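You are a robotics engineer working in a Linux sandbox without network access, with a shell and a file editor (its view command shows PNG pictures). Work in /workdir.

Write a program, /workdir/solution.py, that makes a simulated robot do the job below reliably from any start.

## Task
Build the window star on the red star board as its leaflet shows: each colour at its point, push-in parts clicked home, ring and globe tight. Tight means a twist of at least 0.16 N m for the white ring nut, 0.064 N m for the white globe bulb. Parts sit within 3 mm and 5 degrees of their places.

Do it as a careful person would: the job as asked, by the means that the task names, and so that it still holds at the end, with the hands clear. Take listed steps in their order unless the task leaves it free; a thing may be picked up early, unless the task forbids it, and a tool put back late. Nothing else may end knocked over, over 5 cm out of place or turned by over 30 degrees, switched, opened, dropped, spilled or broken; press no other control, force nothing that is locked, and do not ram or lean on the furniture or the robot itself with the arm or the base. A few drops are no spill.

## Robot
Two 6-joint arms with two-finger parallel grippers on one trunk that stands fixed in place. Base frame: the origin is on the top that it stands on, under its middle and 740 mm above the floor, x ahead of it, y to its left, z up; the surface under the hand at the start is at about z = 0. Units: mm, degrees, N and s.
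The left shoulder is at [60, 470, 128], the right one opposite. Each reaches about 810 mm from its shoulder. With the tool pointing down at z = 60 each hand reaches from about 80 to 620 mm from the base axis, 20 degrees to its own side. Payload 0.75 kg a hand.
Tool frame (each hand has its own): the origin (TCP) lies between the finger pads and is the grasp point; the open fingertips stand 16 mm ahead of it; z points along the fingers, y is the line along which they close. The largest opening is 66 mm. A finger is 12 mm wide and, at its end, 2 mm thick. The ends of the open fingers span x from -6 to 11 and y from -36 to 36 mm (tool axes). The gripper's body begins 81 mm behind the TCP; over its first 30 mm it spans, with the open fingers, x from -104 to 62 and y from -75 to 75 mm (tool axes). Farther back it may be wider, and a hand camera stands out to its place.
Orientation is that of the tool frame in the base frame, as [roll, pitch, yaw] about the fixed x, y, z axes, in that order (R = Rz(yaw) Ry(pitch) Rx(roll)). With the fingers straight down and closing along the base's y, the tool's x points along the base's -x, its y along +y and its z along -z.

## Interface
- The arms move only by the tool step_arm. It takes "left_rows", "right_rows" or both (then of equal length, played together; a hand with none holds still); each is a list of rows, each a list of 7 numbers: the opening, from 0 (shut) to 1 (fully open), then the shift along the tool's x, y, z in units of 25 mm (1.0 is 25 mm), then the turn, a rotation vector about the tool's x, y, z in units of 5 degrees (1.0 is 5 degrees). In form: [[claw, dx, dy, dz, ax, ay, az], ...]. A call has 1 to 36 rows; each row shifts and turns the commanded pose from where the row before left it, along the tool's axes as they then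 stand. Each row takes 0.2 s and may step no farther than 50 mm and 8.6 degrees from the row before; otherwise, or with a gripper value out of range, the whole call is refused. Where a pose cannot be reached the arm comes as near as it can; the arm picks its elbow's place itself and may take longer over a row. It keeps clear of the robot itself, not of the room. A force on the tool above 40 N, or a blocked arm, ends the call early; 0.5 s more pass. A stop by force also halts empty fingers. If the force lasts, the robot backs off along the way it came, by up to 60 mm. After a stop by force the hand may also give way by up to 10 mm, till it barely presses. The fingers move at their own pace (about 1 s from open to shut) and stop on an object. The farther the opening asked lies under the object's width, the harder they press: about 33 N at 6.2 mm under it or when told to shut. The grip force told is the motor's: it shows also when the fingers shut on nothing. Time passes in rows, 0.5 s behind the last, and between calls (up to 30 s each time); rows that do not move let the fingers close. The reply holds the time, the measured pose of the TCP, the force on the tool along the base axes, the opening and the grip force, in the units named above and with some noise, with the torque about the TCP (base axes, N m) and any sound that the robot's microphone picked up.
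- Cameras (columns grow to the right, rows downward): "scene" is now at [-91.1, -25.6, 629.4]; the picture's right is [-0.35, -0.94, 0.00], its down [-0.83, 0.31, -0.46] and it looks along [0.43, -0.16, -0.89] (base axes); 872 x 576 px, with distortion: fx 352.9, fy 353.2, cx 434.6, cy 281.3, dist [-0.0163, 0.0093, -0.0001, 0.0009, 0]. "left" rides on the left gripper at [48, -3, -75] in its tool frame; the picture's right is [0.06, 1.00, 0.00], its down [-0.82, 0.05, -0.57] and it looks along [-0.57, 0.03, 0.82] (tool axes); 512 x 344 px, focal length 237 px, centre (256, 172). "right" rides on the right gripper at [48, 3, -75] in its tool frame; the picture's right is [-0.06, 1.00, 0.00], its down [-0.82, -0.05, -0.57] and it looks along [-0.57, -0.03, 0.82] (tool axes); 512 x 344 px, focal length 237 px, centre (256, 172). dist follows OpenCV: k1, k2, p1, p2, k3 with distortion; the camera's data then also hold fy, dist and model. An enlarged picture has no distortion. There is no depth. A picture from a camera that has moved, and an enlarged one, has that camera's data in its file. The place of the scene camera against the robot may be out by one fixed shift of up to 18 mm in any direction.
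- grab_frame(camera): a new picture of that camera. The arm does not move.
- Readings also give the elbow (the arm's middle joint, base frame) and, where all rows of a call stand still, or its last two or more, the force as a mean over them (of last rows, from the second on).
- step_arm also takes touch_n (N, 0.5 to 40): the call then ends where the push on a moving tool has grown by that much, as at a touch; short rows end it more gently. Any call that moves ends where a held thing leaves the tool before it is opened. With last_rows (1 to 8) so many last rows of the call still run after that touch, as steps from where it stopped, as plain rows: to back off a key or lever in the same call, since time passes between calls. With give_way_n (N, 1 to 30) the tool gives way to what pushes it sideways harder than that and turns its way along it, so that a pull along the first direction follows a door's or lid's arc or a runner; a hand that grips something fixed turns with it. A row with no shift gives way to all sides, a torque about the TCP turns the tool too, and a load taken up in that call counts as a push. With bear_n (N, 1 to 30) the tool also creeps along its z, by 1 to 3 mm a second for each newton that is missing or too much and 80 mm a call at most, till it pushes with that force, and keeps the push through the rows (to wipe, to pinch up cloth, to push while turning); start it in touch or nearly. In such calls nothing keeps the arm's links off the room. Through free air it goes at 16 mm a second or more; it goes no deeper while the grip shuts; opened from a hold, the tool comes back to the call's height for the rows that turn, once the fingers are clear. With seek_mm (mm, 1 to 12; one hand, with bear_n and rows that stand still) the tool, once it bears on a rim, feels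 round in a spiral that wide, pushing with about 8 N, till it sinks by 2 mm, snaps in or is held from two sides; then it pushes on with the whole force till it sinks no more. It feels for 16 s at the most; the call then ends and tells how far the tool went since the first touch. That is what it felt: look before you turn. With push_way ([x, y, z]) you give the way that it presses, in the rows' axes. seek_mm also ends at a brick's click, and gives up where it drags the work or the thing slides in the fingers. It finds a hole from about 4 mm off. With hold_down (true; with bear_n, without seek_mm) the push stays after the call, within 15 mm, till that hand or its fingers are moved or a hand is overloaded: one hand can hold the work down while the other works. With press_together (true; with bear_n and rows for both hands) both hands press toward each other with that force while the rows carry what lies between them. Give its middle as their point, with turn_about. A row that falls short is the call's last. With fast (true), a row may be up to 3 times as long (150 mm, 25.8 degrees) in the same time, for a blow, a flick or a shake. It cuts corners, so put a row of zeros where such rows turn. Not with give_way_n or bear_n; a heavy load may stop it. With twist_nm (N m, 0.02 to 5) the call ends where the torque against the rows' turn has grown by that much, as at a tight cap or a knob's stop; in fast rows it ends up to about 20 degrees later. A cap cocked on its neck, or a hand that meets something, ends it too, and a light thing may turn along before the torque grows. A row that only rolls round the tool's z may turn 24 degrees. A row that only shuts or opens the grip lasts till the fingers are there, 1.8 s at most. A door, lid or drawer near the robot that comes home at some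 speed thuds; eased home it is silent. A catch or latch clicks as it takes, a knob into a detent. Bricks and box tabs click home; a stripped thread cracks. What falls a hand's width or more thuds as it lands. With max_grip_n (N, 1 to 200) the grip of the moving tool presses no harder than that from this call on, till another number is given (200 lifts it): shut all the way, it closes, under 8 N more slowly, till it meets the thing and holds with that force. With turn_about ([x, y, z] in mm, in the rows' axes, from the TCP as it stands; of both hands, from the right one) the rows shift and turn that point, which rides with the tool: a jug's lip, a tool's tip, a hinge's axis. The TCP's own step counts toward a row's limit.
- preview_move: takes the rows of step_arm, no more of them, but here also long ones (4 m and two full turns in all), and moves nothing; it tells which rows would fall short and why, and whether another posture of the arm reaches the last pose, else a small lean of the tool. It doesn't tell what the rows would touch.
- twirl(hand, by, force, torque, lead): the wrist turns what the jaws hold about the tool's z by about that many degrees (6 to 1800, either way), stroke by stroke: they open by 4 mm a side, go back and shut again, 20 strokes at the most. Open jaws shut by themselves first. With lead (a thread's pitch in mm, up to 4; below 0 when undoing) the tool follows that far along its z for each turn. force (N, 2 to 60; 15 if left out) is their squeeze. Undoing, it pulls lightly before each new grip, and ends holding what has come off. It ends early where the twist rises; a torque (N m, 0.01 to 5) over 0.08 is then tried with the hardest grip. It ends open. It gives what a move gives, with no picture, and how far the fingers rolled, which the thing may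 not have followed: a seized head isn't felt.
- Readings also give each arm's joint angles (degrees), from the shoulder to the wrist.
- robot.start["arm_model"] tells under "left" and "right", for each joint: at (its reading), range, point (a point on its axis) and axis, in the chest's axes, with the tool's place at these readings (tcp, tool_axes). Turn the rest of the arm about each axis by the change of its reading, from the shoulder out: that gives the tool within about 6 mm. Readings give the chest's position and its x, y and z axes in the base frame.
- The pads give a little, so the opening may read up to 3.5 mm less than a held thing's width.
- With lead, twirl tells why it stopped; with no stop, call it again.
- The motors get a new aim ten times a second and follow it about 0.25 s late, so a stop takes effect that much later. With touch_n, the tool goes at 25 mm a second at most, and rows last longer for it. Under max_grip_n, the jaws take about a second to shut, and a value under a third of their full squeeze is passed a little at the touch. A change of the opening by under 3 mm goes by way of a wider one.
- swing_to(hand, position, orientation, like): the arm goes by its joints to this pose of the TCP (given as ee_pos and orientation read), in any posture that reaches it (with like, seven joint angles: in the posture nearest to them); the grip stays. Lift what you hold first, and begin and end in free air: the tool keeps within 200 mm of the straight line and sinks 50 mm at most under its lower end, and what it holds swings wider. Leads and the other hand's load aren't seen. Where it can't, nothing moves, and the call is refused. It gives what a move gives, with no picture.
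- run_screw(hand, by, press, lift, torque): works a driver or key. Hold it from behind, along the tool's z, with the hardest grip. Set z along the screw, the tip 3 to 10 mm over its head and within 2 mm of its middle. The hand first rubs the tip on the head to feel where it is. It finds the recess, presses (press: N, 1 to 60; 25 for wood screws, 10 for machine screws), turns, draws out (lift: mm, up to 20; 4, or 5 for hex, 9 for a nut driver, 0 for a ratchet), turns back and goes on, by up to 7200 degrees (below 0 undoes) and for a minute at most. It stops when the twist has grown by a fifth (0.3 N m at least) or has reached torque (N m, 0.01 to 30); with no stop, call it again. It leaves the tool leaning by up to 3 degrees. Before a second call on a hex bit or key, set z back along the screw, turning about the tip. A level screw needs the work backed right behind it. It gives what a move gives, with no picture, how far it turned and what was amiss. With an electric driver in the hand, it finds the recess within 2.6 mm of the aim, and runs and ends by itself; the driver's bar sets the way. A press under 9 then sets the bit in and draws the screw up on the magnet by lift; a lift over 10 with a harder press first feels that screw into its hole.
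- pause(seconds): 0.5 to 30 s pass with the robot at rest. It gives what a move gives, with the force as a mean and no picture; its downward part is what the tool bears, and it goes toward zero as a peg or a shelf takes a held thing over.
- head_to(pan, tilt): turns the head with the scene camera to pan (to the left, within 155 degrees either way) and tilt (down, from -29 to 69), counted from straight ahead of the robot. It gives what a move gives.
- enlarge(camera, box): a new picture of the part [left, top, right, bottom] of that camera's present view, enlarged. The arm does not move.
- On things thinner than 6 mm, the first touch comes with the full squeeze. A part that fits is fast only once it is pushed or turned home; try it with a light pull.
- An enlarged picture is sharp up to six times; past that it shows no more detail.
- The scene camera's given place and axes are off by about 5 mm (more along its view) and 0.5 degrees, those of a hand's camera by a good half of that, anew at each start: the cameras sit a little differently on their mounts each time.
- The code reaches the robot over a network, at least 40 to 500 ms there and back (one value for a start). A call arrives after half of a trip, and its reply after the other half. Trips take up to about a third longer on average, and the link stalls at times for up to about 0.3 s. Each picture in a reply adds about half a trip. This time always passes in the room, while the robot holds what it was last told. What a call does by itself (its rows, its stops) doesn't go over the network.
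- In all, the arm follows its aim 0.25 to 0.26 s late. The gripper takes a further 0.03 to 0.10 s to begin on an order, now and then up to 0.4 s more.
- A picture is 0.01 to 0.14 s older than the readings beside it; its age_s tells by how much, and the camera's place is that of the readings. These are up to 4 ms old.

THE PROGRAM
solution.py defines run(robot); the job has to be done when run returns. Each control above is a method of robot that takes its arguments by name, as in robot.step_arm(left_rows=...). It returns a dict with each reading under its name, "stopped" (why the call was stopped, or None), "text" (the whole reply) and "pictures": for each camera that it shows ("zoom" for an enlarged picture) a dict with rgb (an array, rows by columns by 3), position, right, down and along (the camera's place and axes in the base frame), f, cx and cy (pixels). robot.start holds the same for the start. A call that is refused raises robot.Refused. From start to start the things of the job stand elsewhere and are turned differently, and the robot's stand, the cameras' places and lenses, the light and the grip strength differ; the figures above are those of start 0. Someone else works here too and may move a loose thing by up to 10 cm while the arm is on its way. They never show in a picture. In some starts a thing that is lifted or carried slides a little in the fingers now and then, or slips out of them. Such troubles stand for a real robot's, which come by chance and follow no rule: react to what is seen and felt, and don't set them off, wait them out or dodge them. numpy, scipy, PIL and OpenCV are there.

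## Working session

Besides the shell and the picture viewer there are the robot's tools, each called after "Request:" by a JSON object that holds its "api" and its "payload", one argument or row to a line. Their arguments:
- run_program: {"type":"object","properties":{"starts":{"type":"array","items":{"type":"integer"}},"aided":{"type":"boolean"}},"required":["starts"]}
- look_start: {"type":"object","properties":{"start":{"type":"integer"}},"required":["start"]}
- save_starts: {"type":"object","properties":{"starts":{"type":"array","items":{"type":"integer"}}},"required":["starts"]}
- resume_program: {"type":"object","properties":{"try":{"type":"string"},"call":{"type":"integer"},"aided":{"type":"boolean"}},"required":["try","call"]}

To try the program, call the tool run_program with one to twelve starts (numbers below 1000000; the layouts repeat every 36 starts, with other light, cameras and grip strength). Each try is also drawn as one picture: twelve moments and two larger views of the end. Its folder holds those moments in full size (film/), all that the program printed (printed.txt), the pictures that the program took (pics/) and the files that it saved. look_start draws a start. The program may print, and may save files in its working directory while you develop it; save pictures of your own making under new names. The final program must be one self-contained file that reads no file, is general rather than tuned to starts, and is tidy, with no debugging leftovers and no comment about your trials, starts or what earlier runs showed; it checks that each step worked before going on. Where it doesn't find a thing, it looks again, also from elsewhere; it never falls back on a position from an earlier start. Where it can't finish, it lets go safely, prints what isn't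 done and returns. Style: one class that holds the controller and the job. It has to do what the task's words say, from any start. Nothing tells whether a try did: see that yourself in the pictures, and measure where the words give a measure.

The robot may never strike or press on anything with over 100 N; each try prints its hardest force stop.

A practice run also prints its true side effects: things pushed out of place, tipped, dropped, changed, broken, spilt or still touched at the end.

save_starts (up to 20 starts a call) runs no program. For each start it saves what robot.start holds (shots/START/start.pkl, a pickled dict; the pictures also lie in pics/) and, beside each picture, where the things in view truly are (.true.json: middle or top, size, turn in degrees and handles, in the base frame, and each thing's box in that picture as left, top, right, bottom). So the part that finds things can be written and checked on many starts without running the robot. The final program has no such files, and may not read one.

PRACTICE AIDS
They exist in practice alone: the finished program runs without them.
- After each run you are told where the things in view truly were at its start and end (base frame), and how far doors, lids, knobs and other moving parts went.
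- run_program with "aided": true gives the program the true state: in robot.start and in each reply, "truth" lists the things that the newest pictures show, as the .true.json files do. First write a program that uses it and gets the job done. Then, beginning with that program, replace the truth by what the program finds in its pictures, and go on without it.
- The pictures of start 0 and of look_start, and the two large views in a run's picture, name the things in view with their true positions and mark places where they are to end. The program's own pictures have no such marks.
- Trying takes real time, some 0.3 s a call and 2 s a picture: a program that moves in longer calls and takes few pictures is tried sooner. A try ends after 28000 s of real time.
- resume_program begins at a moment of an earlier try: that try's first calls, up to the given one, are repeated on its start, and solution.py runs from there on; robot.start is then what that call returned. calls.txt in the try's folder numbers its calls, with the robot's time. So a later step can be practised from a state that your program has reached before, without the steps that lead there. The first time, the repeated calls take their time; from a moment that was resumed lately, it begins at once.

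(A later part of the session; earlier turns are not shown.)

```bash
cd /workdir && cat src/d_fit.py src/f_plan.py
```

```text
# ---------------------------------------------------------------- pictures


def picture_pose(picture):
    axes = np.array([picture["right"], picture["down"], picture["along"]], float).T
    left, _, right = np.linalg.svd(axes)
    return pose_of(picture["position"], left @ right)


def make_view(picture, pose, balance=np.ones(3)):
    """A picture with its camera's pose; `cover` marks the pixels that the fingers take up."""
    return {
        "rgb": picture["rgb"].astype(np.float32) * np.asarray(balance, np.float32),
        "pose": pose,
        "f": picture["f"],
        "centre": np.array([picture["cx"], picture["cy"]]) - 0.5,
        "maps": {},
        "cover": None,
    }


def project(view, points):
    seen = (np.asarray(points, float) - view["pose"][:3, 3]) @ view["pose"][:3, :3]
    return seen[..., :2] / np.maximum(seen[..., 2:], 1.0) * view["f"] + view["centre"]


def rays_of(view, pixels):
    flat = (np.asarray(pixels, float) - view["centre"]) / view["f"]
    return unit(np.concatenate([flat, np.ones_like(flat[..., :1])], axis=-1) @ view["pose"][:3, :3].T)


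def on_level(view, pixels, height):
    rays, eye = rays_of(view, pixels), view["pose"][:3, 3]
    return eye + rays * (height - eye[2]) / np.minimum(rays[..., 2:], -1e-3)


def in_picture(view, pixels, margin=3):
    rows, columns = view["rgb"].shape[:2]
    return (pixels >= margin).all(axis=-1) & (pixels <= [columns - 1 - margin, rows - 1 - margin]).all(axis=-1)


def sample(image, pixels):
    """The image's values at a row or a grid of pixels."""
    grid = np.asarray(pixels, np.float32)
    values = cv2.remap(image, grid if grid.ndim == 3 else grid[None], None, cv2.INTER_LINEAR,
                       borderMode=cv2.BORDER_REPLICATE)
    return values if grid.ndim == 3 else values[0]


def find_edges(view, shape, pose, spread, by_colour):
    """Searches across the shape's outline for edges, about three spreads (mm) to either side."""
    eye = view["pose"][:3, 3]
    points, tangents, normals, colours = outline(shape, carry(inverse(pose), eye))
    points, tangents, normals = carry(pose, points), tangents @ pose[:3, :3].T, normals @ pose[:3, :3].T
    keep = in_picture(view, project(view, points)) & ((points - eye) @ view["pose"][:3, 2] > 20)
    if view["cover"] is not None and keep.any():
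        keep &= sample(view["cover"], project(view, points)) == 0
    if keep.sum() < 3:
        return None
    points, tangents, normals, colours = points[keep], tangents[keep], normals[keep], colours[keep]
    pixels = project(view, points)
    along = unit(project(view, points + 0.1 * tangents) - pixels)
    across = np.c_[-along[:, 1], along[:, 0]]
    across[((project(view, points + 0.1 * normals) - pixels) * across).sum(axis=1) < 0] *= -1

    seen = (points - eye) @ view["pose"][:3, :3]
    scale = view["f"] / seen[:, 2]
    gain = np.c_[across, -(across * seen[:, :2]).sum(axis=1) / seen[:, 2]] @ view["pose"][:3, :3].T * scale[:, None]
    jacobian = np.c_[gain, np.radians(np.cross(points - pose[:3, 3], gain))]

    width = max(spread * np.median(scale), 1.0)
    offsets = np.linspace(-1, 1, 41) * (3 * width + 4)
    pitch = offsets[1] - offsets[0]
    grid = pixels[:, None] + across[:, None] * offsets[None, :, None]
    blur = max(0.8 / pitch, 0.8)
    strip = sum(sample(view["rgb"], grid + along[:, None] * shift) for shift in (-1.2, 0, 1.2)) / 3
    slope = gaussian_filter1d(strip, blur, axis=1, order=1) * blur
    strength = np.linalg.norm(slope, axis=2) / (12 + 0.15 * strip.mean(axis=(1, 2)))[:, None]
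    for colour in set(colours) - {"inner", "any"}:
        chosen = colours == colour
        shade = sample(colour_map(view, colour), grid[chosen])
        if by_colour:
            strength[chosen] = -5 * blur * gaussian_filter1d(shade, blur, axis=1, order=1)
        else:
            drop = -2.5 * 3 * blur * gaussian_filter1d(shade, 3 * blur, axis=1, order=1)
            strength[chosen] *= np.clip(0.3 + 2 * drop, 0.3, 1)
    strength = np.maximum(strength - 0.06, 0) * in_picture(view, grid, 1)
    if view["cover"] is not None:
        strength *= cv2.dilate(sample(view["cover"], grid), np.ones((1, 5))) == 0

    before, peak, after = strength[:, :-2], strength[:, 1:-1], strength[:, 2:]
    is_peak = (peak > before) & (peak >= after)
    places = offsets[1:-1] + pitch * 0.5 * (before - after) / np.minimum(before - 2 * peak + after, -1e-6) * is_peak
    power = peak ** 2 * is_peak
    quality = power / (power + 0.02 + 0.25 * power.max(axis=1, keepdims=True))
    return {"jacobian": jacobian, "places": places, "quality": quality, "width": width, "colours": colours,
            "pixels": pixels, "across": across, "scale": scale}


def fit(views, shape, pose, doubt, spreads, prior=None):
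    """Moves a shape until its outline lies on the edges in the views.

    doubt holds the standard deviations of the prior pose (shift, turn), spreads the falling
    search widths in mm. The result holds the pose, its information matrix, and the share and
    number of outline points that found an edge.
    """
    prior = pose if prior is None else prior
    stiffness = np.diag(np.asarray(doubt, float) ** -2) if np.ndim(doubt) == 1 else doubt
    information, matched, outer = np.zeros((6, 6)), np.zeros(1), np.ones(1, bool)
    for stage, spread in enumerate(spreads):
        found = [find_edges(view, shape, pose, spread, stage < len(spreads) - 2) for view in views]
        found = [edges for edges in found if edges is not None]
        if not found:
            return {"pose": pose, "information": np.zeros((6, 6)), "share": 0.0, "outer": 0.0, "count": 0.0}
        step = np.zeros(6)
        for narrowing in (1.0, 0.8, 0.6, 0.5):
            information, pull, matched = np.zeros((6, 6)), -stiffness @ step_between(prior, pose), []
            for edges in found:
                jacobian, width = edges["jacobian"], max(edges["width"] * narrowing, 0.7)
                misses = edges["places"] - (jacobian @ step)[:, None]
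                weights = edges["quality"] / (1 + 0.5 * (misses / width) ** 2) ** 2
                best = np.arange(len(weights)), weights.argmax(axis=1)
                weight = weights[best] / width ** 2
                information += jacobian.T @ (jacobian * weight[:, None])
                pull += jacobian.T @ (weight * edges["places"][best])
                matched.append(np.minimum(weights[best] / 0.6, 1))
            step = np.linalg.solve(information + stiffness, pull)
        pose = moved(pose, step)
        matched = np.concatenate(matched)
        outer = np.concatenate([edges["colours"] != "inner" for edges in found])
    return {"pose": pose, "information": information, "share": matched.mean(), "count": matched.sum(),
            "outer": matched[outer].sum() / max(outer.sum(), 1)}


def weight_of(found, floor):
    """How much a fit counts: its information, but no surer than the standard deviations in floor."""
    covariance = 4 * np.linalg.inv(found["information"] + 1e-6 * np.eye(6)) + np.diag(np.square(floor))
    return np.linalg.inv(covariance)


def blobs(mask, smallest):
    """The pixels of each patch of a mask, the largest first."""
    count, labels, stats, _ = cv2.connectedComponentsWithStats(mask.astype(np.uint8))
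    patches = []
    for label in sorted(range(1, count), key=lambda label: -stats[label, cv2.CC_STAT_AREA]):
        left, top, width, height, area = stats[label]
        if area >= smallest:
            patches.append(np.argwhere(labels[top:top + height, left:left + width] == label)[:, ::-1] + [left, top])
    return patches


def finger_corners(opening):
    """The outline of each finger as the hand's camera sees it, in the tool's frame."""
    corners = np.array([(-32.5, 8.7, -70), (-1.2, 0, 15.8), (8.6, 0, 15.8), (8.6, 2, 15.8), (15.9, 18.2, -21),
                        (15.9, 120, -21), (-32.5, 120, -70)])
    return [(corners + Y * opening / 2) * [1, side, 1] for side in (1, -1)]


def finger_drawing(opening):
    return drawing([(start + (end - start) * share, unit(end - start), X + Y, "any")
                    for corners in finger_corners(opening)
                    for start, end in (corners[[1, 0]], corners[[1, 2]], corners[[3, 4]])
                    for share in np.linspace(0.15, 0.7, 10)])


def finger_cover(view, tool, opening):
    cover = np.zeros(view["rgb"].shape[:2], np.uint8)
    for corners in finger_corners(opening):
        pixels = np.round(project(view, carry(tool, corners))).astype(np.int32)
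        cv2.fillPoly(cover, [pixels], 255)
        cv2.polylines(cover, [pixels], True, 255, round(view["f"] / 35))
    return cover


# ---------------------------------------------------------------- keeping clear

PINCH = np.array([3.7, 0.0, 13.0])
# Boxes (x, y, z ranges) round the gripper's half with y > 0: rail, camera stalk, motor, housing, wrist.
BODY = np.array([((-28, 21), (0, 75), (-97, -68)), ((20, 63), (0, 13), (-98, -73)), ((-47, 12), (0, 22), (-135, -85)),
                 ((-127, -45), (0, 25), (-140, -96)), ((-42, 42), (0, 42), (-225, -130))], float)
# The bench in the board's frame: bulb rack, globe stand, fuse rest, basket; where the leaflets and the wall begin.
BLOCKS = np.array([((109, 131), (-411, -155), (0, 23.5)), ((22, 52), (-411, -375), (0, 23.5)),
                   ((-106, -88), (162, 200), (0, 24)), ((-150, 200), (445, 800), (0, 150))])
LEAFLET_FOOT, LEAFLET_END, LEAFLET_LEAN, WALL = 172.0, -480.0, 30.0, -562.0


def balls_of(kind, pose):
    balls = SHAPES[kind]["balls"]
    return np.c_[carry(pose, balls[:, :3]), balls[:, 3]]


def finger_boxes(opening):
    depths = (0, 3, 7, 12, 18, 26, 38, 86)
    return np.array([((max(-1.2 - 0.37 * far, -31), 8.6 + 0.24 * far),
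                      (opening / 2 + 0.1 * near, opening / 2 + min(2 + 0.44 * far, 28)), (16 - far, 16 - near))
                     for near, far in zip(depths, depths[1:])])


def box_gaps(boxes, points):
    """The distance from each point to the nearest box; below zero inside one."""
    beyond = np.maximum(boxes[:, None, :, 0] - points, points - boxes[:, None, :, 1])
    return (np.linalg.norm(np.maximum(beyond, 0), axis=2) + np.minimum(beyond.max(axis=2), 0)).min(axis=0)


def box_points(boxes):
    """The corners of these boxes and of their mirror images."""
    corners = np.concatenate([boxes[:, (0, 1, 2), ends] for ends in itertools.product((0, 1), repeat=3)])
    return np.r_[corners, corners * [1, -1, 1]]


def beyond_star(points):
    """How far points in the board's frame lie outside its outline."""
    angle = np.radians(np.abs(wrapped(np.degrees(np.arctan2(points[..., 1], points[..., 0])), 72)))
    radius = np.hypot(points[..., 0], points[..., 1])
    return np.maximum(0.438 * (radius * np.cos(angle) - 125) + 0.899 * radius * np.sin(angle), radius - 125)


def beyond_mat(points):
    low, high = np.min(MAT, axis=0), np.max(MAT, axis=0)
    return np.maximum(low - points[..., :2], points[..., :2] - high).max(axis=-1)


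def floor_gaps(room, points):
    """The distance of points from the table, the mat and the board."""
    points = carry(inverse(room["board"]), points)
    height = points[:, 2]
    return np.min([height, np.maximum(beyond_mat(points), height - MAT_TOP),
                   np.maximum(beyond_star(points), height - BOARD_TOP)], axis=0)


def furniture_gaps(room, points):
    """The distance of points from the blocks, the leaflets, the wall and the robot's posts."""
    local = carry(inverse(room["board"]), points)
    facing = turn(Y * LEAFLET_LEAN) @ -X
    gaps = [box_gaps(BLOCKS, local), local[:, 1] - WALL,
            np.maximum((local - X * LEAFLET_FOOT) @ facing, LEAFLET_END - local[:, 1])]
    for x, y, radius, height in room["posts"]:
        gaps.append(np.maximum(np.hypot(points[:, 0] - x, points[:, 1] - y) - radius, points[:, 2] - height))
    return np.min(gaps, axis=0)


def clearance(room, tool, boxes):
    """The room that these boxes of the gripper have: to the floor, and to everything else."""
    points = carry(tool, box_points(boxes))
    balls = carry(inverse(tool), room["balls"][:, :3])
    balls[:, 1] = np.abs(balls[:, 1])
    near = ((balls > boxes[:, :, 0].min(axis=0) - 30) & (balls < boxes[:, :, 1].max(axis=0) + 30)).all(axis=1)
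    to_balls = (box_gaps(boxes, balls[near]) - room["balls"][near, 3]).min(initial=25)
    return floor_gaps(room, points).min(), min(furniture_gaps(room, points).min(), to_balls)


def load_clearance(room, balls):
    """The room that a carried thing has."""
    points, others = balls[:, :3], room["balls"]
    others = others[((others[:, :3] > points.min(axis=0) - 35) & (others[:, :3] < points.max(axis=0) + 35)).all(axis=1)]
    gaps = (np.linalg.norm(points[:, None] - others[:, :3], axis=2) - others[:, 3]).min(axis=1, initial=30)
    return (np.min([gaps, floor_gaps(room, points), furniture_gaps(room, points)], axis=0) - balls[:, 3]).min()


def strain(arm, joints):
    """How awkward a posture is; infinite where the arm cannot hold it."""
    if joints is None:
        return math.inf
    spare = np.minimum(joints - arm["range"][:, 0], arm["range"][:, 1] - joints).min()
    bend = joints[2] - arm["crook"]
    if spare < 5 or bend < 20 or joints[4] < 14:
        return math.inf
    return (2 * ramp(spare, 15, 5) + 6 * ramp(bend, 60, 20) ** 2 + 3 * ramp(joints[4], 40, 14) ** 2
            + abs(joints[3]) / 60 + abs(joints[5]) / 200)


def grip_pose(height, spin, tilt, pinch=PINCH):
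    """The tool's pose in a part's frame: pinching its axis at a height, leaning from it by tilt."""
    return pose_of(Z * height, turn(Z * spin) @ turn(Y * -tilt) @ DOWN) @ pose_of(-pinch)


def hover_over(tool, share=1.0):
    return shifted(tool, share * (25 * Z - 20 * tool[:3, 2]))


def pose_cost(room, arm, tools, opening):
    """How awkward and how tight a row of tool poses is; infinite if one of them will not do."""
    cost = max(strain(arm, joints_for(arm, tool)) for tool in (tools[0], tools[-1]))
    body, fingers = math.inf, math.inf
    for tool in tools:
        if math.isinf(cost) or body < 7 or fingers < 1:
            return math.inf
        body = min(body, *clearance(room, tool, BODY))
        floor, aside = clearance(room, tool, finger_boxes(opening))
        fingers = min(fingers, aside if floor > -0.5 else floor)
    if body < 7 or fingers < 1:
        return math.inf
    return cost + 8 * ramp(body, 22, 7) ** 2 + 10 * ramp(fingers, 9, 1) ** 2


def raised(arm, joints, height):
    """A posture with the tool lifted to a height, and drawn in as far as that takes."""
    tool = tool_at(arm, joints)
    inward = unit((arm["shoulder"] - tool[:3, 3]) * [1, 1, 0])
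    for distance in range(0, 200, 15):
        lifted = joints_for(arm, shifted(tool, Z * max(height - tool[2, 3], 0) + inward * distance))
        if strain(arm, lifted) < math.inf and lifted[2] > min(joints[2], 50) - 1:
            return lifted
    return joints


def route(room, arm, start, goal, opening, load):
    """The postures by which the arm gets clear from one to another; load holds balls in the tool's frame."""
    def gap(joints):
        tool = tool_at(arm, joints)
        gaps = [*clearance(room, tool, BODY), *clearance(room, tool, finger_boxes(opening))]
        if load is not None:
            gaps.append(load_clearance(room, np.c_[carry(tool, load[:, :3]), load[:, 3]]))
        return min(gaps)

    def shortfall(stops):
        worst = 0.0
        for first, second in zip(stops, stops[1:]):
            count = math.ceil((np.abs(second - first) * [1, 1, 1, 0.5, 0.5, 0.3]).max() / 2.5) + 1
            for joints in np.linspace(first, second, count + 1)[1:]:
                wanted = min(22, *(own - 1 + 1.5 * np.abs(joints - end).max() for end, own in ends))
                worst = max(worst, wanted - gap(joints))
        return worst

    ends, best = [(start, gap(start)), (goal, gap(goal))], None
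    for height, tucked in ((0, False), (115, False), (170, False), (230, False), (170, True), (0, True)):
        stops = [start, raised(arm, start, height), raised(arm, goal, height), goal]
        if tucked:
            stops[2:2] = [np.array([max(end[0], 12), -15, 100, 0, 95, end[5]]) for end in (start, goal)]
        lacking = shortfall(stops)
        if best is None or lacking < best[0] - 1:
            best = lacking, stops[1:]
        if lacking <= 0:
            break
    return best[1]
```

```bash
cd /workdir && cat src/g_control.py exp/devtail.py
```

```text
# ---------------------------------------------------------------- the job


class Trouble(Exception):
    """A step did not work out."""


class StarBuilder:
    """The controller and the job."""

    def __init__(self, robot):
        self.robot = robot
        self.reading = robot.start
        self.arms = {hand: new_arm(robot.start, hand) for hand in SIDE}
        self.balance = {camera: np.ones(3) for camera in ("scene", *SIDE)}
        self.overview = None
        self.scene_fix = np.eye(4)
        self.board = None
        self.parts = []
        self.sounds = ""

    # ------------------------------------------------------------ moving

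    def call(self, control, **arguments):
        reply = getattr(self.robot, control)(**arguments)
        if "clock" in reply:
            self.reading = reply
            for hand, arm in self.arms.items():
                arm["read"] = read_pose(reply, hand)
        D.call(self, control, arguments, reply)  #dev
        return reply

    def joints(self, hand):
        return backward(self.arms[hand], self.arms[hand]["read"])

    def tool(self, hand):
        return tool_at(self.arms[hand], self.joints(hand))

    def width(self, hand):
        return self.reading[f"{hand}_gripper_width"]

    def force(self, hand):
        return np.array(self.reading[f"{hand}_wrist_force"])

    def follow(self, hand, path, pace, free=True, rest=0, **options):
        """Drives the joints through a list of readings at up to `pace` mm a row.

        Each joint is aimed ahead by its friction. `free` says that the move ends in free air,
        where the slack of the joints can be measured anew.
        """
        arm, last = self.arms[hand], self.joints(hand)
        aims = [arm["aim"]]
        for joints in path:
            arm["lead"] = np.clip(arm["lead"] + (joints - last) / 0.1, -1, 1)
            start, end, last = aims[-1], forward(arm, joints + arm["slack"] + arm["lead"] * FRICTION), joints
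            step = step_between(start, end)
            count = math.ceil(max(np.linalg.norm(step[:3]) / pace, np.linalg.norm(step[3:]) / 8.4, 1))
            aims += [moved(start, step * (k + 1) / count) for k in range(count)]
        aims += aims[-1:] * rest
        for first in range(0, len(aims) - 1, 36):
            part = aims[first:first + 37]
            steps = [inverse(start) @ end for start, end in zip(part, part[1:])]
            rows = [np.r_[arm["opening"] / FULL_OPENING, step[:3, 3] / 25, turn_of(step) / 5].tolist() for step in steps]
            stopped = self.call("step_arm", **{f"{hand}_rows": rows}, **options)["stopped"]
            if stopped:
                self.forget_aim(hand)
                raise Trouble(stopped)
        arm["aim"] = aims[-1]
        if free:
            slack = arm["slack"] + last - self.joints(hand)
            arm["slack"] = np.clip(slack, USUAL_SLACK - 1.5, USUAL_SLACK + 1.5)
            self.forget_aim(hand)

    def forget_aim(self, hand):
        """Reckons the aim anew from where the arm rests."""
        arm = self.arms[hand]
        arm["aim"] = forward(arm, self.joints(hand) + arm["slack"] + arm["lead"] * FRICTION)

    def move(self, hand, goal, pace=20, **options):
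        """Moves the tool along a straight line."""
        start = self.tool(hand)
        step = step_between(start, goal)
        count = math.ceil(max(np.linalg.norm(step[:3]) / (0.8 * pace), np.linalg.norm(step[3:]) / 7, 1))
        path = [joints_for(self.arms[hand], moved(start, step * (k + 1) / count)) for k in range(count)]
        if any(joints is None for joints in path):
            raise Trouble("out of reach")
        self.follow(hand, path, pace, **options)

    def swing(self, hand, stops):
        """Moves the joints evenly from posture to posture."""
        arm, path = self.arms[hand], [self.joints(hand)]
        for stop in stops:
            poses = [forward(arm, joints) for joints in np.linspace(path[-1], stop, 9)]
            steps = np.array([step_between(first, second) for first, second in zip(poses, poses[1:])])
            rows = max(np.linalg.norm(steps[:, :3], axis=1).max() / 4.5, np.linalg.norm(steps[:, 3:], axis=1).max())
            path += list(np.linspace(path[-1], stop, math.ceil(rows - 0.01) + 1)[1:])
        self.follow(hand, path[1:], 48, rest=1)

    def room(self, without=None):
        """All that the hands have to keep clear of."""
        balls = [balls_of(part["kind"], part["pose"]) for part in self.parts if part is not without]
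        posts = [(0, 0, 55, 700)]
        for arm in self.arms.values():
            x, y, _ = arm["shoulder"] + arm["errors"][9:12]
            posts += [(x, y, 106, 10), (x, y, 68, 80), (x, y, 50, 150)]
        edge = [carry(self.board, [LEAFLET_FOOT, LEAFLET_END, 0] + turn(Y * LEAFLET_LEAN) @ Z * up) for up in range(0, 310, 15)]
        studs = [carry(self.board, pin + Z * (BOARD_TOP + 7)) for pin in (*PINS, 0 * X, (-40, 13, -5), (-40, -13, -5))]
        return {"board": self.board, "posts": posts, "balls": np.vstack([*balls, [(*point, 7) for point in edge + studs]])}

    def travel(self, hand, goal):
        """Takes the tool, and what it holds, to a pose by a clear way."""
        arm, joints = self.arms[hand], joints_for(self.arms[hand], goal)
        if joints is None:
            raise Trouble("out of reach")
        part = arm["part"]
        load = None if part is None else balls_of(part["kind"], arm["held"])
        self.swing(hand, route(self.room(part), arm, self.joints(hand), joints, max(self.width(hand), arm["opening"]), load))

    def grip(self, hand, opening, squeeze=200):
        self.arms[hand]["opening"] = float(np.clip(opening, 0, FULL_OPENING))
        rows = [[self.arms[hand]["opening"] / FULL_OPENING, 0, 0, 0, 0, 0, 0]]
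        self.call("step_arm", **{f"{hand}_rows": rows}, max_grip_n=squeeze)

    def lower(self, hand, goal, point, tolerance, rounds=3):
        """Brings the tool down in short steps, steering a point that rides with it onto its place.

        The joints stick when they change direction, so they are kept going one way.
        """
        def miss():
            return carry(goal, point) - carry(self.tool(hand), point)

        for attempt in range(rounds):
            if attempt or miss()[2] > -12:
                self.move(hand, shifted(goal, Z * 18))
            self.move(hand, shifted(goal, Z * 7), 8, rest=1)
            for height in (5, 3.4, 2, 0.8, -0.2):
                self.move(hand, shifted(self.tool(hand), miss() + Z * height), rest=1)
                D.note('  lower', miss())  #dev
                if height <= 2 and np.linalg.norm(miss()[:2]) < tolerance + 0.2 * attempt:
                    return

    # ------------------------------------------------------------ looking

    def zoom(self, camera, view, centre, radius):
        """An enlarged picture of a ball round a point."""
        size = np.array(view["rgb"].shape[1::-1])
        pixels = project(view, centre + radius * np.r_[view["pose"][:3, :2].T, -view["pose"][:3, :2].T])
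        half = size / 2 * np.clip((np.ptp(pixels, axis=0) / size).max(), 1 / 6, 1)
        middle = np.clip(project(view, centre), half, size - half)
        box = [round(value) for value in (*(middle - half), *(middle + half))]
        return self.call("enlarge", camera=camera, box=box)["pictures"]["zoom"]

    def turn_head(self, pan, tilt):
        self.call("head_to", pan=pan, tilt=tilt)
        self.overview = self.call("grab_frame", camera="scene")["pictures"]["scene"]

    def scene_view(self, centre, radius):
        wide = make_view(self.overview, self.scene_fix @ picture_pose(self.overview))
        picture = self.zoom("scene", wide, centre, radius)
        return make_view(picture, self.scene_fix @ picture_pose(picture), self.balance["scene"])

    def hand_view(self, hand, centre=None, radius=None):
        """A picture from a hand's camera, enlarged round a point if one is given."""
        arm = self.arms[hand]
        if centre is None:
            picture = self.call("grab_frame", camera=hand)["pictures"][hand]
        else:
            wide = make_view(self.robot.start["pictures"][hand], self.tool(hand) @ true_mount(arm))
            picture = self.zoom(hand, wide, centre, radius)
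        arm["read"] = shifted(picture_pose(picture), -arm["camera_shift"]) @ inverse(arm["mount"])
        view = make_view(picture, self.tool(hand) @ true_mount(arm), self.balance[hand])
        view["cover"] = finger_cover(view, self.tool(hand), self.width(hand))
        return view

    def rebalance(self, camera, view):
        gains = white_balance(view["rgb"])
        if gains is not None:
            self.balance[camera] = self.balance[camera] * gains
            view.update(rgb=view["rgb"] * gains.astype(np.float32), maps={})

    def find_board(self):
        """Finds the board, and levels the scene camera by it."""
        self.turn_head(-15, 52)
        view = make_view(self.overview, picture_pose(self.overview))
        self.rebalance("scene", view)
        patches = blobs(cv2.morphologyEx(colour_map(view, "board"), cv2.MORPH_CLOSE, np.ones((3, 3))) > 0.5, 300)
        for patch in patches[:3]:
            centre = on_level(view, patch, BOARD_TOP).mean(axis=0)
            close = self.scene_view(centre, 170)
            self.rebalance("scene", close)
            found = max((fit([close], BOARD, pose_of(centre - Z * BOARD_TOP, turn(Z * yaw)), [20, 20, 20, 1, 1, 15],
                             [8, 6, 4, 2, 1, 1]) for yaw in (0, -20, 20)), key=lambda found: found["count"])
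            if found["share"] < 0.5:
                continue
            views = [close] + [self.scene_view(carry(found["pose"], Y * side), 190) for side in (300, -300)]
            found = fit(views, BOARD_AND_MAT, found["pose"], [20, 20, 20, 1, 1, 3], [4, 2, 1, 1, 0.6, 0.6])
            self.board = pose_of(found["pose"][:3, 3] * [1, 1, 0], turn(Z * bearing(found["pose"][:3, 0])))
            self.scene_fix = self.board @ inverse(found["pose"])
            D.note('board', found["pose"][:3, 3], turn_of(found["pose"]), found["share"])  #dev
            return
        raise Trouble("the star board is not in sight")

    def sight_board(self, hand, view, doubt=1.0):
        """Where this hand's camera sees the board; None if it does not."""
        arm = self.arms[hand]
        spreads = [spread for spread in (8, 5, 3, 2) if spread <= 2 * doubt] + [1, 0.6, 0.6]
        found = fit([view], BOARD, self.board, doubt * np.array([3, 3, 3, 0.7, 0.7, 0.7]), spreads)
        D.note('sight', step_between(self.board, found["pose"]), found["share"], found["count"])  #dev
        if found["share"] < 0.5 or found["count"] < 30:
            return None
        seen = inverse(view["pose"]) @ found["pose"]
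        arm["sightings"].append({"joints": self.joints(hand), "seen": seen,
                                 "weight": weight_of(found, [0.4, 0.4, 0.4, 0.15, 0.15, 0.15])})
        for _ in range(2):
            calibrate(arm, self.board)
        view["pose"] = self.tool(hand) @ true_mount(arm)
        return view["pose"] @ seen

    def sight_fingers(self, hand, view):
        """Measures where the camera sits on the hand."""
        arm = self.arms[hand]
        inside = dict(view, pose=true_mount(arm), cover=None)
        found = fit([inside], finger_drawing(self.width(hand)), np.eye(4), [3, 3, 3, 0.3, 0.3, 0.3], [3, 2, 1, 0.5, 0.4])
        D.note('fingers', step_between(np.eye(4), found["pose"]), found["share"])  #dev
        if found["share"] > 0.6:
            arm["sightings"].append({"joints": None, "seen": inverse(inside["pose"]) @ found["pose"],
                                     "weight": weight_of(found, [0.2, 0.2, 0.2, 0.2, 0.2, 0.2])})
            calibrate(arm, self.board)
            view["pose"] = self.tool(hand) @ true_mount(arm)
            view["cover"] = finger_cover(view, self.tool(hand), self.width(hand))

    def calibrate_arm(self, hand):
        """Looks at the board from several sides."""
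        arm = self.arms[hand]
        outward = bearing(self.board[:3, 3] - arm["shoulder"])
        beyond = max(np.linalg.norm((self.board[:3, 3] - arm["shoulder"])[:2]) - 500, 0)
        for back, height, tilt, roll in ((0, 150, 0, 0), (20, 125, 5, -70), (-30, 110, 0, 70), (130, 125, 20, 0)):
            position = self.board[:3, 3] - heading(outward) * (back + 0.35 * beyond) + Z * height
            rotation = turn(Z * outward) @ turn(Y * -(tilt + 0.14 * beyond)) @ DOWN @ turn(Z * roll)
            self.travel(hand, pose_of(position, rotation))
            view = self.hand_view(hand)
            self.rebalance(hand, view)
            self.sight_fingers(hand, view)
            self.sight_board(hand, view, 6 if len(arm["sightings"]) < 4 else 2)

    def park(self, hand):
        self.travel(hand, pose_of(self.arms[hand]["shoulder"] + [190, 0, 200], DOWN))



import pickle, time, re, os
np.set_printoptions(precision=2, suppress=True, linewidth=200)
class D:
    f=None; n=0; clock=0; log=[]; truth={}; t0=time.time(); b=None
    @staticmethod
    def note(*a):
        if D.f is None: D.f=open('log.txt','a',buffering=1)
        print(f'[{D.n} {D.clock:.0f}s]',*[round(float(x),2) if isinstance(x,(float,np.floating)) else x for x in a],file=D.f)
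    @staticmethod
    def call(b,name,k,r):
        D.n+=1; D.clock=r.get('clock',D.clock); D.b=b
        for t in r.get('truth') or []: D.truth[(t['name'],t.get('id'))]=t
        D.last_truth=r.get('truth') or getattr(D,'last_truth',[])
        extra={k:v for k,v in r.items() if not k.startswith(('left','right','chest','head')) and k not in('text','clock','truth','pictures') and v is not None}
        if 'clock' in r and (extra or name in('twirl',) or 'bear_n' in k): D.note('  >',name,extra,r['text'].split('clock')[0].strip()[:400])
        with open('calls.pkl','ab') as f:
            pickle.dump((name,k,{a:v for a,v in r.items() if a!='pictures'},{h:(m['errors'],m['slack'],m['lead']) for h,m in b.arms.items()}),f)
    @staticmethod
    def state(b,tag=''):
        d={k:v for k,v in b.__dict__.items() if k not in('robot',)}
        pickle.dump(d,open(f'state{D.n}.pkl','wb')); D.note('STATE',tag)
```

```bash
cd /workdir && cat dev.py exp/e6.py exp/e6a.py exp/e7.py exp/prof.py exp/geo2.py; ls runs; ls runs/013_start0 | head -50
```

```text
import json, pickle, numpy as np, cv2, glob, os
from scipy.spatial.transform import Rotation as Rot
np.set_printoptions(precision=2, suppress=True, linewidth=170)
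def load(path):
    p=json.load(open(path.replace('.png','.json')))
    for k in ('position','right','down','along'): p[k]=np.array(p[k])
    p['rgb']=cv2.imread(path)[:,:,::-1].copy()
    return p
def camR(p): return np.array([p['right'],p['down'],p['along']]).T
def onplane(p,uv,z):
    uv=np.atleast_2d(uv).astype(float)
    d=np.c_[(uv[:,0]-p['cx'])/p['f'],(uv[:,1]-p['cy'])/p.get('fy',p['f']),np.ones(len(uv))]@camR(p).T
    return p['position']+d*((z-p['position'][2])/d[:,2])[:,None]
def proj(p,X):
    c=(np.atleast_2d(X)-p['position'])@camR(p)
    return np.c_[c[:,0]/c[:,2]*p['f']+p['cx'],c[:,1]/c[:,2]*p.get('fy',p['f'])+p['cy']]
def save(name,rgb): cv2.imwrite(f'/workdir/tmp/{name}.png',np.ascontiguousarray(rgb[:,:,::-1]) if rgb.ndim==3 else rgb)
def grid(ims,cols,w=None):
    if w: ims=[cv2.resize(i,(w,int(i.shape[0]*w/i.shape[1])),interpolation=cv2.INTER_AREA) for i in ims]
    h=max(i.shape[0] for i in ims); ww=max(i.shape[1] for i in ims)
    out=np.zeros((h*((len(ims)+cols-1)//cols),ww*cols,3),np.uint8)
    for k,i in enumerate(ims):
        if i.ndim==2: i=np.dstack([i]*3)
        out[k//cols*h:k//cols*h+i.shape[0],k%cols*ww:k%cols*ww+i.shape[1]]=i
    return out
def overlay(view,items,zoom=1,box=None):
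    import star as S
    im=np.clip(view['rgb'],0,255).astype(np.uint8); o=np.zeros(2)
    if box is not None:
        c=np.round(S.project(view,box[0])).astype(int); h=int(box[1]*view['f']/np.linalg.norm(view['pose'][:3,3]-box[0]))
        im=cv2.copyMakeBorder(im,2000,2000,2000,2000,0)[c[1]-h+2000:c[1]+h+2000,c[0]-h+2000:c[0]+h+2000]; o=c-h; zoom=box[2]/(2*h)
        if im.shape[0]!=2*h or im.shape[1]!=2*h: return np.zeros((box[2],box[2],3),np.uint8)
    im=cv2.resize(im,None,fx=zoom,fy=zoom,interpolation=cv2.INTER_CUBIC)
    for it in items:
        sh,pose=it[:2]; col=it[2] if len(it)>2 else (255,0,255)
        P,T,N,C=S.outline(sh,S.carry(S.inverse(pose),view['pose'][:3,3])); P=S.carry(pose,P)
        if view.get('cover') is not None and len(P): k=S.sample(view['cover'],S.project(view,P))==0; P=P[k]; C=C[k]
        for uv,c in zip((S.project(view,P)-o+.5)*zoom-.5,C):
            if abs(uv).max()<5000: cv2.circle(im,tuple(int(v*16) for v in uv),14,(0,255,255) if c=='inner' else col,-1,cv2.LINE_AA,4)
    return im
def kindof(name):
    w=name.split()
    return {'globe':'globe','push-in':w[0]}.get(w[1],w[-1])
def calls(run):
    out=[]
    with open(f'/workdir/runs/{run}/calls.pkl','rb') as f:
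        while True:
            try: out.append(pickle.load(f))
            except EOFError: return out
def plot(series,w=420,h=300,lim=None,line=False,title=''):
    im=np.full((h,w,3),255,np.uint8); A=np.concatenate(series)
    lo,hi=(A.min(0),A.max(0)) if lim is None else map(np.array,lim)
    f=lambda p:((np.array(p)-lo)/(hi-lo)*[w-20,-(h-20)]+[10,h-10]).astype(int)
    cv2.line(im,tuple(f([lo[0],0])),tuple(f([hi[0],0])),(200,200,200)); cv2.line(im,tuple(f([0,lo[1]])),tuple(f([0,hi[1]])),(200,200,200))
    for k,s in enumerate(series):
        c=[(220,0,0),(0,0,220),(0,150,0),(200,120,0),(150,0,150),(0,150,150)][k%6]
        if line: cv2.polylines(im,[f(s).astype(np.int32)],False,c,1,cv2.LINE_AA)
        for p in f(s): cv2.circle(im,tuple(p),1,c,-1)
    cv2.putText(im,f'{title} x {lo[0]:.1f}..{hi[0]:.1f} y {lo[1]:.1f}..{hi[1]:.1f}',(5,14),0,.45,(0,0,0),1,cv2.LINE_AA); cv2.rectangle(im,(0,0),(w-1,h-1),(0,0,0))
    return im
def ortho(view,c,half,z,res=2,step=20):
    import star as S
    hx,hy=(half,half) if np.isscalar(half) else half
    xs=c[0]+hx-(np.arange(int(2*hx*res))+.5)/res; ys=c[1]+hy-(np.arange(int(2*hy*res))+.5)/res
    P=np.stack(np.broadcast_arrays(xs[:,None],ys[None],z),-1)
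    im=np.clip(255*(S.sample(view['rgb'],S.project(view,P))/220)**.7,0,255).astype(np.uint8)
    for x in range(-1000,1000,step):
        for y in range(-1000,1000,step):
            cv2.circle(im,(int((hy-y)*res),int((hx-x)*res)),2 if x%100==0 and y%100==0 else 1,(255,0,255) if x and y else (0,255,255),-1)
    return im
def dumps(run,pat='*',half=36,px=400,cols=4,name='a',maxn=20):
    import star as S
    ims=[]
    for f in sorted(sum([glob.glob(f'/workdir/runs/{run}/v{p}.pkl') for p in pat.split()],[]))[:maxn]:
        d=pickle.load(open(f,'rb')); k=f[:-4].split('_')[-1]
        im=overlay(d['view'],[(S.SHAPES[k],d['pose'])],box=(d['pose'][:3,3],half if k!='star' else 130,px)); im=cv2.resize(im,(px,px))
        cv2.putText(im,f.split('start')[-1][:-4],(3,14),0,.5,(255,255,0),1,cv2.LINE_AA); ims.append(im)
    save(name,grid(ims,cols))
def kindof(name):
    w=name.split(); return {'globe':'globe','push-in':w[0]}.get(w[1],w[-1])
GR={'fuse':(0,6.4,(90,),PINCH),'holder':(13,28,(0,15),PINCH),'sleeve':(2,16,(0,15),PINCH),'star':(10,42,(30,),PINCH),'nut':(-1,44,(0,),Z*13),'cup':(3,37,(0,15),PINCH),'globe':(10,40,(0,),Z*8)}
for c in BULB_COLOURS: GR[c]=(5,18.4,(0,15),np.array([3,0,10.]))
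def truths(b):
    b.parts=[]; off=b.board@pose_of([-372.5,85,0])
    for c in ([390,150,0],[250,-150,0],[250,-450,0],[450,-300,0],[450,-520,0]):
        b.scene_view(np.array(c),140)
        for t in D.last_truth:
            k=kindof(t['name']); p=carry(off,t['centre'])
            if k in SHAPES and all(np.linalg.norm(p-q['c'])>3 for q in b.parts):
                b.parts.append(dict(kind=k,c=p,pose=axis_pose(p,heading(t['yaw']) if k=='fuse' else Z) if k!='star' else pose_of(p-[11,0,8],turn(Z*(t['yaw']+90)))))
    D.note('parts',len(b.parts))
def dump(tag,view,**k): pickle.dump(dict(view=dict(view,maps={},rgb=np.clip(view['rgb'],0,255).astype(np.uint8)),**k),open(f'v{D.n:04d}_{tag}.pkl','wb'))
def pick(b,hand,part,seat,tilts=None):
    kind=part['kind']; arm=b.arms[hand]; h,w,tl,pinch=GR[kind]; room=b.room(part); op=min(66,w+20); sh=SHAPES[kind]; best=[]
    for tilt in tilts or tl:
        if kind=='star':
            for s in range(0,360,12):
              for k in range(5):
                T=part['pose']@grip_pose(h,s,tilt,pinch); U=seat@grip_pose(h,s+72*k,tilt,pinch)
                best.append((pose_cost(room,arm,[T,hover_over(T)],op)+max(strain(arm,joints_for(arm,shifted(U,Z*z))) for z in (0,50)),tilt,s,s+72*k))
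            continue
        c1=min((pose_cost(room,arm,[hover_over(part['pose']@grip_pose(h,s,tilt,pinch),f) for f in (0,.5,1)],op),s) for s in range(0,360,15))
        c2=min((pose_cost(room if kind!='fuse' else dict(room,balls=room['balls'][:-2]),arm,[shifted(seat@grip_pose(h,s,tilt,pinch),Z*z) for z in (0,40)],min(66,w+14)),s) for s in range(0,360,15 if kind!='fuse' else 180))
        best.append((c1[0]+c2[0],tilt,c1[1],c2[1]))
    cost,tilt,s1,s2=min(best); D.note('PICK',kind,part['pose'][:3,3],cost,tilt,s1,s2)
    if cost==math.inf: raise Trouble('no grip')
    T=part['pose']@grip_pose(h,s1,tilt,pinch); arm['opening']=op
    b.travel(hand,hover_over(T))
    v=b.hand_view(hand,part['pose'][:3,3],42) if kind!='star' else b.hand_view(hand)
    r=fit([v],sh,part['pose'],[4,4,1,.3,.3,5 if kind in('fuse','star') else .01],[3,2,1,.5,.3]); D.note('look',step_between(part['pose'],r['pose']),r['share'],r['outer']); dump('look_'+kind,v,pose=r['pose'])
    part['pose']=r['pose']; T=part['pose']@grip_pose(h,s1,tilt,pinch)
    b.move(hand,hover_over(T,.4)); b.lower(hand,T,pinch,.8,1); b.move(hand,shifted(b.tool(hand),carry(T,pinch)-carry(b.tool(hand),pinch)),free=False)
    arm['held']=inverse(b.tool(hand))@part['pose']; D.note('before',arm['held'][:3,3],arm['held'][:3,2])
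    b.grip(hand,0,8); b.grip(hand,0); arm['part']=part; D.note('grip',b.width(hand),b.reading[hand+'_finger_force'])
    b.move(hand,shifted(b.tool(hand),Z*40))
    return seat@grip_pose(h,s2,tilt,pinch)
def inhand(b,hand):
    arm=b.arms[hand]; kind=arm['part']['kind']
    v=b.hand_view(hand,(b.tool(hand)@arm['held'])[:3,3],32) if kind!='star' else b.hand_view(hand)
    if kind!='star': v['cover']=None
    v['pose']=true_mount(arm)
    r=fit([v],SHAPES[kind],arm['held'],[1.5,1.5,1.5,2,3,2],[2,1,.5,.3,.3]); D.note('held',step_between(arm['held'],r['pose']),r['share'],r['outer']); dump('held_'+kind,v,pose=r['pose'],prior=arm['held'])
    arm['held']=r['pose']
def place(b,hand,seat,U,depth,press=20):
    arm=b.arms[hand]; part=arm['part']; kind=part['kind']; sh=SHAPES[kind]
    b.travel(hand,shifted(U,Z*(depth+22)))
    local=b.sight_board(hand,b.hand_view(hand)) if kind in('fuse','holder','sleeve') else None
    inhand(b,hand)
    s=seat if local is None else shifted(seat,carry(local@inverse(b.board),seat[:3,3])-seat[:3,3])
    P=U@arm['held']; R=lean(P[:3,2],s[:3,2])@P[:3,:3]
    if kind=='star': R=turn(Z*-wrapped(bearing(R[:,0])-bearing(s[:3,0]),72))@R
    U=pose_of(s[:3,3],R)@inverse(arm['held']); tip=carry(arm['held'],Z*(sh['low'] if kind!='fuse' else 0))
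    b.lower(hand,shifted(U,Z*(depth+1.5)),tip,.6)
    dump('above_'+kind,b.scene_view(s[:3,3]+Z*10,50 if kind!='star' else 130),pose=b.tool(hand)@arm['held'])
    f0=b.force(hand); T0=b.tool(hand); d=0
    for i in range(30):
        d+=2.5 if depth<15 else 4
        b.follow(hand,[joints_for(arm,shifted(T0,-Z*d))],50,free=False)
        D.note('  push',d,carry(b.tool(hand),tip)-carry(U,tip),b.force(hand)-f0,b.width(hand))
        if (b.force(hand)-f0)[2]>press: break
    inhand(b,hand); dump('in_'+kind,b.scene_view(s[:3,3]+Z*10,50 if kind!='star' else 130),pose=b.tool(hand)@arm['held'])
    b.follow(hand,[b.joints(hand)],10,free=False)
    part['pose']=seat
def release(b,hand):
    arm=b.arms[hand]; part=arm['part']; kind=part['kind']
    b.grip(hand,GR[kind][1]+14); arm['part']=None
    b.move(hand,hover_over(b.tool(hand)))
    v=b.hand_view(hand,part['pose'][:3,3],42) if kind!='star' else b.hand_view(hand)
    r=fit([v],SHAPES[kind],part['pose'],[2,2,4,2,2,2],[3,2,1,.5,.3]); D.note('after',step_between(part['pose'],r['pose']),r['share'],r['outer']); dump('after_'+kind,v,pose=r['pose'],prior=part['pose'])
    D.note('truth',[(t['centre'],t['tilt']) for t in D.last_truth if kindof(t['name'])==kind and abs(t['centre'][1]+85)<90])
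    part['done']=True; D.state(b,kind)
def steps(b):
    S=[('fuse',axis_pose([-40,0,28],Y),6),('holder',pose_of(Z*48),14)]+[('sleeve',pose_of(p+Z*43),12) for p in PINS]+[('star',pose_of(Z*39),34),('nut',pose_of(Z*61),18)]
    S+=[('cup',pose_of(p+Z*49),21) for p in PINS]+[(c,pose_of(p+Z*78),12) for c,p in zip(BULB_COLOURS,PINS)]+[('globe',pose_of(Z*88),15)]
    return [(k,b.board@s,d) for k,s,d in S]
def run(robot):
    b=StarBuilder(robot); hand='right'
    b.move('right',pose_of([250,-500,330],DOWN),45)
    b.find_board(); truths(b); b.calibrate_arm(hand)
    for kind,seat,depth in steps(b)[:8]:
        part=[p for p in b.parts if p['kind']==kind and not p.get('done')][0]
        if kind=='star': b.park(hand); hand='left'; b.calibrate_arm(hand)
        U=pick(b,hand,part,seat); place(b,hand,seat,U,depth,22 if kind!='star' else 8); release(b,hand)
    b.park(hand); D.state(b)
def run(robot):
    b=StarBuilder(robot); hand='right'; arm=b.arms[hand]
    b.move('right',pose_of([250,-500,330],DOWN),45)
    b.find_board(); truths(b); b.calibrate_arm(hand)
    room=b.room(); g=np.array([(x,y,45,22) for x in range(180,540,20) for y in range(-600,-190,20)]); room['balls']=np.r_[room['balls'],g]
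    for kind in ('holder','sleeve','nut','cup','globe','yellow','red'):
      for tilt,back,z in ((50,70,45),(50,70,90),(0,0,110),(-25,0,110)):
        c=[]
        for part in [p for p in b.parts if p['kind']==kind]:
          for s in range(0,360,15):
            T=pose_of(part['c']*[1,1,0]-heading(s)*back+Z*z,turn(Z*s)@turn(Y*-tilt)@DOWN); c.append((pose_cost(room,arm,[T],66),T,part))
        cost,T,part=min(c,key=lambda x:x[0]); D.note(kind,tilt,cost)
        if cost==math.inf: continue
        b.swing(hand,route(room,arm,b.joints(hand),joints_for(arm,T),66,None))
        v=b.hand_view(hand,part['c'],36); dump('side_'+kind,v,pose=part['pose'])
    for s,p in ((90,[-40,0,28]),(30,[0,0,30]),(50,PINS[3]+Z*30)):
        p=carry(b.board,p); b.swing(hand,route(room,arm,b.joints(hand),joints_for(arm,pose_of(p+Z*35-heading(s)*30,turn(Z*s)@turn(Y*-35)@DOWN)),66,None))
        b.sight_board(hand,b.hand_view(hand)); dump('pin',b.hand_view(hand,p,22),pose=pose_of(p),board=b.board)
import sys; sys.path[:0]=['/workdir']
from dev import *
import star as S
ims=[]
for pat in sys.argv[1:]:
  for f in sorted(glob.glob(f'runs/{pat}.pkl')):
    d=pickle.load(open(f,'rb')); k=f[:-4].split('_')[-1]; v=d['view']; v['rgb']=v['rgb'].astype(np.float32); sh=S.SHAPES[k]
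    r=S.fit([v],sh,d['pose'],[4,4,1,.1,.1,.01],[3,2,1,.5,.3]); print(f,S.step_between(d['pose'],r['pose'])[:3],round(r['share'],2))
    v['rgb']=255*(v['rgb']/210)**(.5 if k=='sleeve' else .9)
    ims.append(overlay(v,[(sh,r['pose'])],box=(r['pose'][:3,3],max(sh['high'],sh['radius'])+7,430)))
save('a',grid(ims,4))
import sys; sys.path[:0]=['/workdir']
from dev import *
import star as S
def scene(s):
    fs=sorted(glob.glob(f'runs/005_start{s}/pics/*_zoom.png')); del fs[2]
    ps=[load(f) for f in fs]; V=[S.make_view(p,S.picture_pose(p),S.white_balance(p['rgb'])) for p in ps]
    m=S.colour_map(V[0],'board')>.5; n,l,st,c=cv2.connectedComponentsWithStats(cv2.morphologyEx(m.astype(np.uint8),cv2.MORPH_CLOSE,np.ones((9,9)))); c=S.on_level(V[0],c[1+st[1:,4].argmax()],23)
    r=S.fit(V[:1],S.BOARD,S.pose_of(c-[0,0,23]),[20,20,20,1,1,3],[6,4,2,1,1])
    r=S.fit(V,S.BOARD_AND_MAT,r['pose'],[20,20,20,1,1,3],[4,2,1,1,.6,.6])
    print(s,r['pose'][:3,3],S.turn_of(r['pose']),r['share'])
    fix=S.pose_of([372.5,-85,0])@S.inverse(r['pose'])
    for v in V: v['pose']=fix@v['pose']
    return V,pickle.load(open(f'runs/005_start{s}/log.pkl','rb'))[0][2]['truth']
if __name__=='__main__':
  ims=[]
  for s in (0,1,2,5,6,11):
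    V,truth=scene(s); E=[]
    for t in truth:
        k=kindof(t['name'])
        if k not in S.SHAPES or t['tilt'] or k=='fuse': continue
        vs=[v for v in V[2:] if S.in_picture(v,S.project(v,t['centre']),60)][:1]
        if not vs: continue
        r=S.fit(vs,S.SHAPES[k],S.pose_of(t['centre']),[5,5,.01,.01,.01,.01],[3,2,1,.5,.5])
        E.append(f"{k} {(r['pose'][:2,3]-t['centre'][:2]).round(1)} {r['share']:.2f}")
        if s in (2,5) and k not in [a for a,b,c in ims if c==s] and k not in ('red',): ims.append((k,overlay(vs[0],[(S.SHAPES[k],r['pose'])],box=(t['centre'],34,290)),s))
    print('  ','; '.join(E))
  save('a',grid([b for a,b,c in ims],6))
002_start0
003_start0
004_start0
005_start0
005_start1
005_start11
005_start2
005_start5
005_start6
006_start2
006_start3
007_start1
007_start2
007_start3
007_start4
008_start2
008_start3
009_start2
010_start2
011_start2
012_start2
012_start3
013_start0
013_start3
calls.pkl
calls.txt
film
film.png
log.txt
pics
printed.txt
solution.py
v0021_side_holder.pkl
v0023_side_holder.pkl
v0025_side_holder.pkl
v0027_side_sleeve.pkl
v0029_side_sleeve.pkl
v0031_side_sleeve.pkl
v0033_side_nut.pkl
v0035_side_nut.pkl
v0037_side_nut.pkl
v0039_side_cup.pkl
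v0041_side_cup.pkl
v0043_side_cup.pkl
v0045_side_cup.pkl
v0047_side_globe.pkl
v0049_side_globe.pkl
v0051_side_globe.pkl
v0053_side_yellow.pkl
v0055_side_yellow.pkl
v0057_side_yellow.pkl
v0059_side_red.pkl
v0061_side_red.pkl
v0063_side_red.pkl
v0066_pin.pkl
v0069_pin.pkl
v0072_pin.pkl
```

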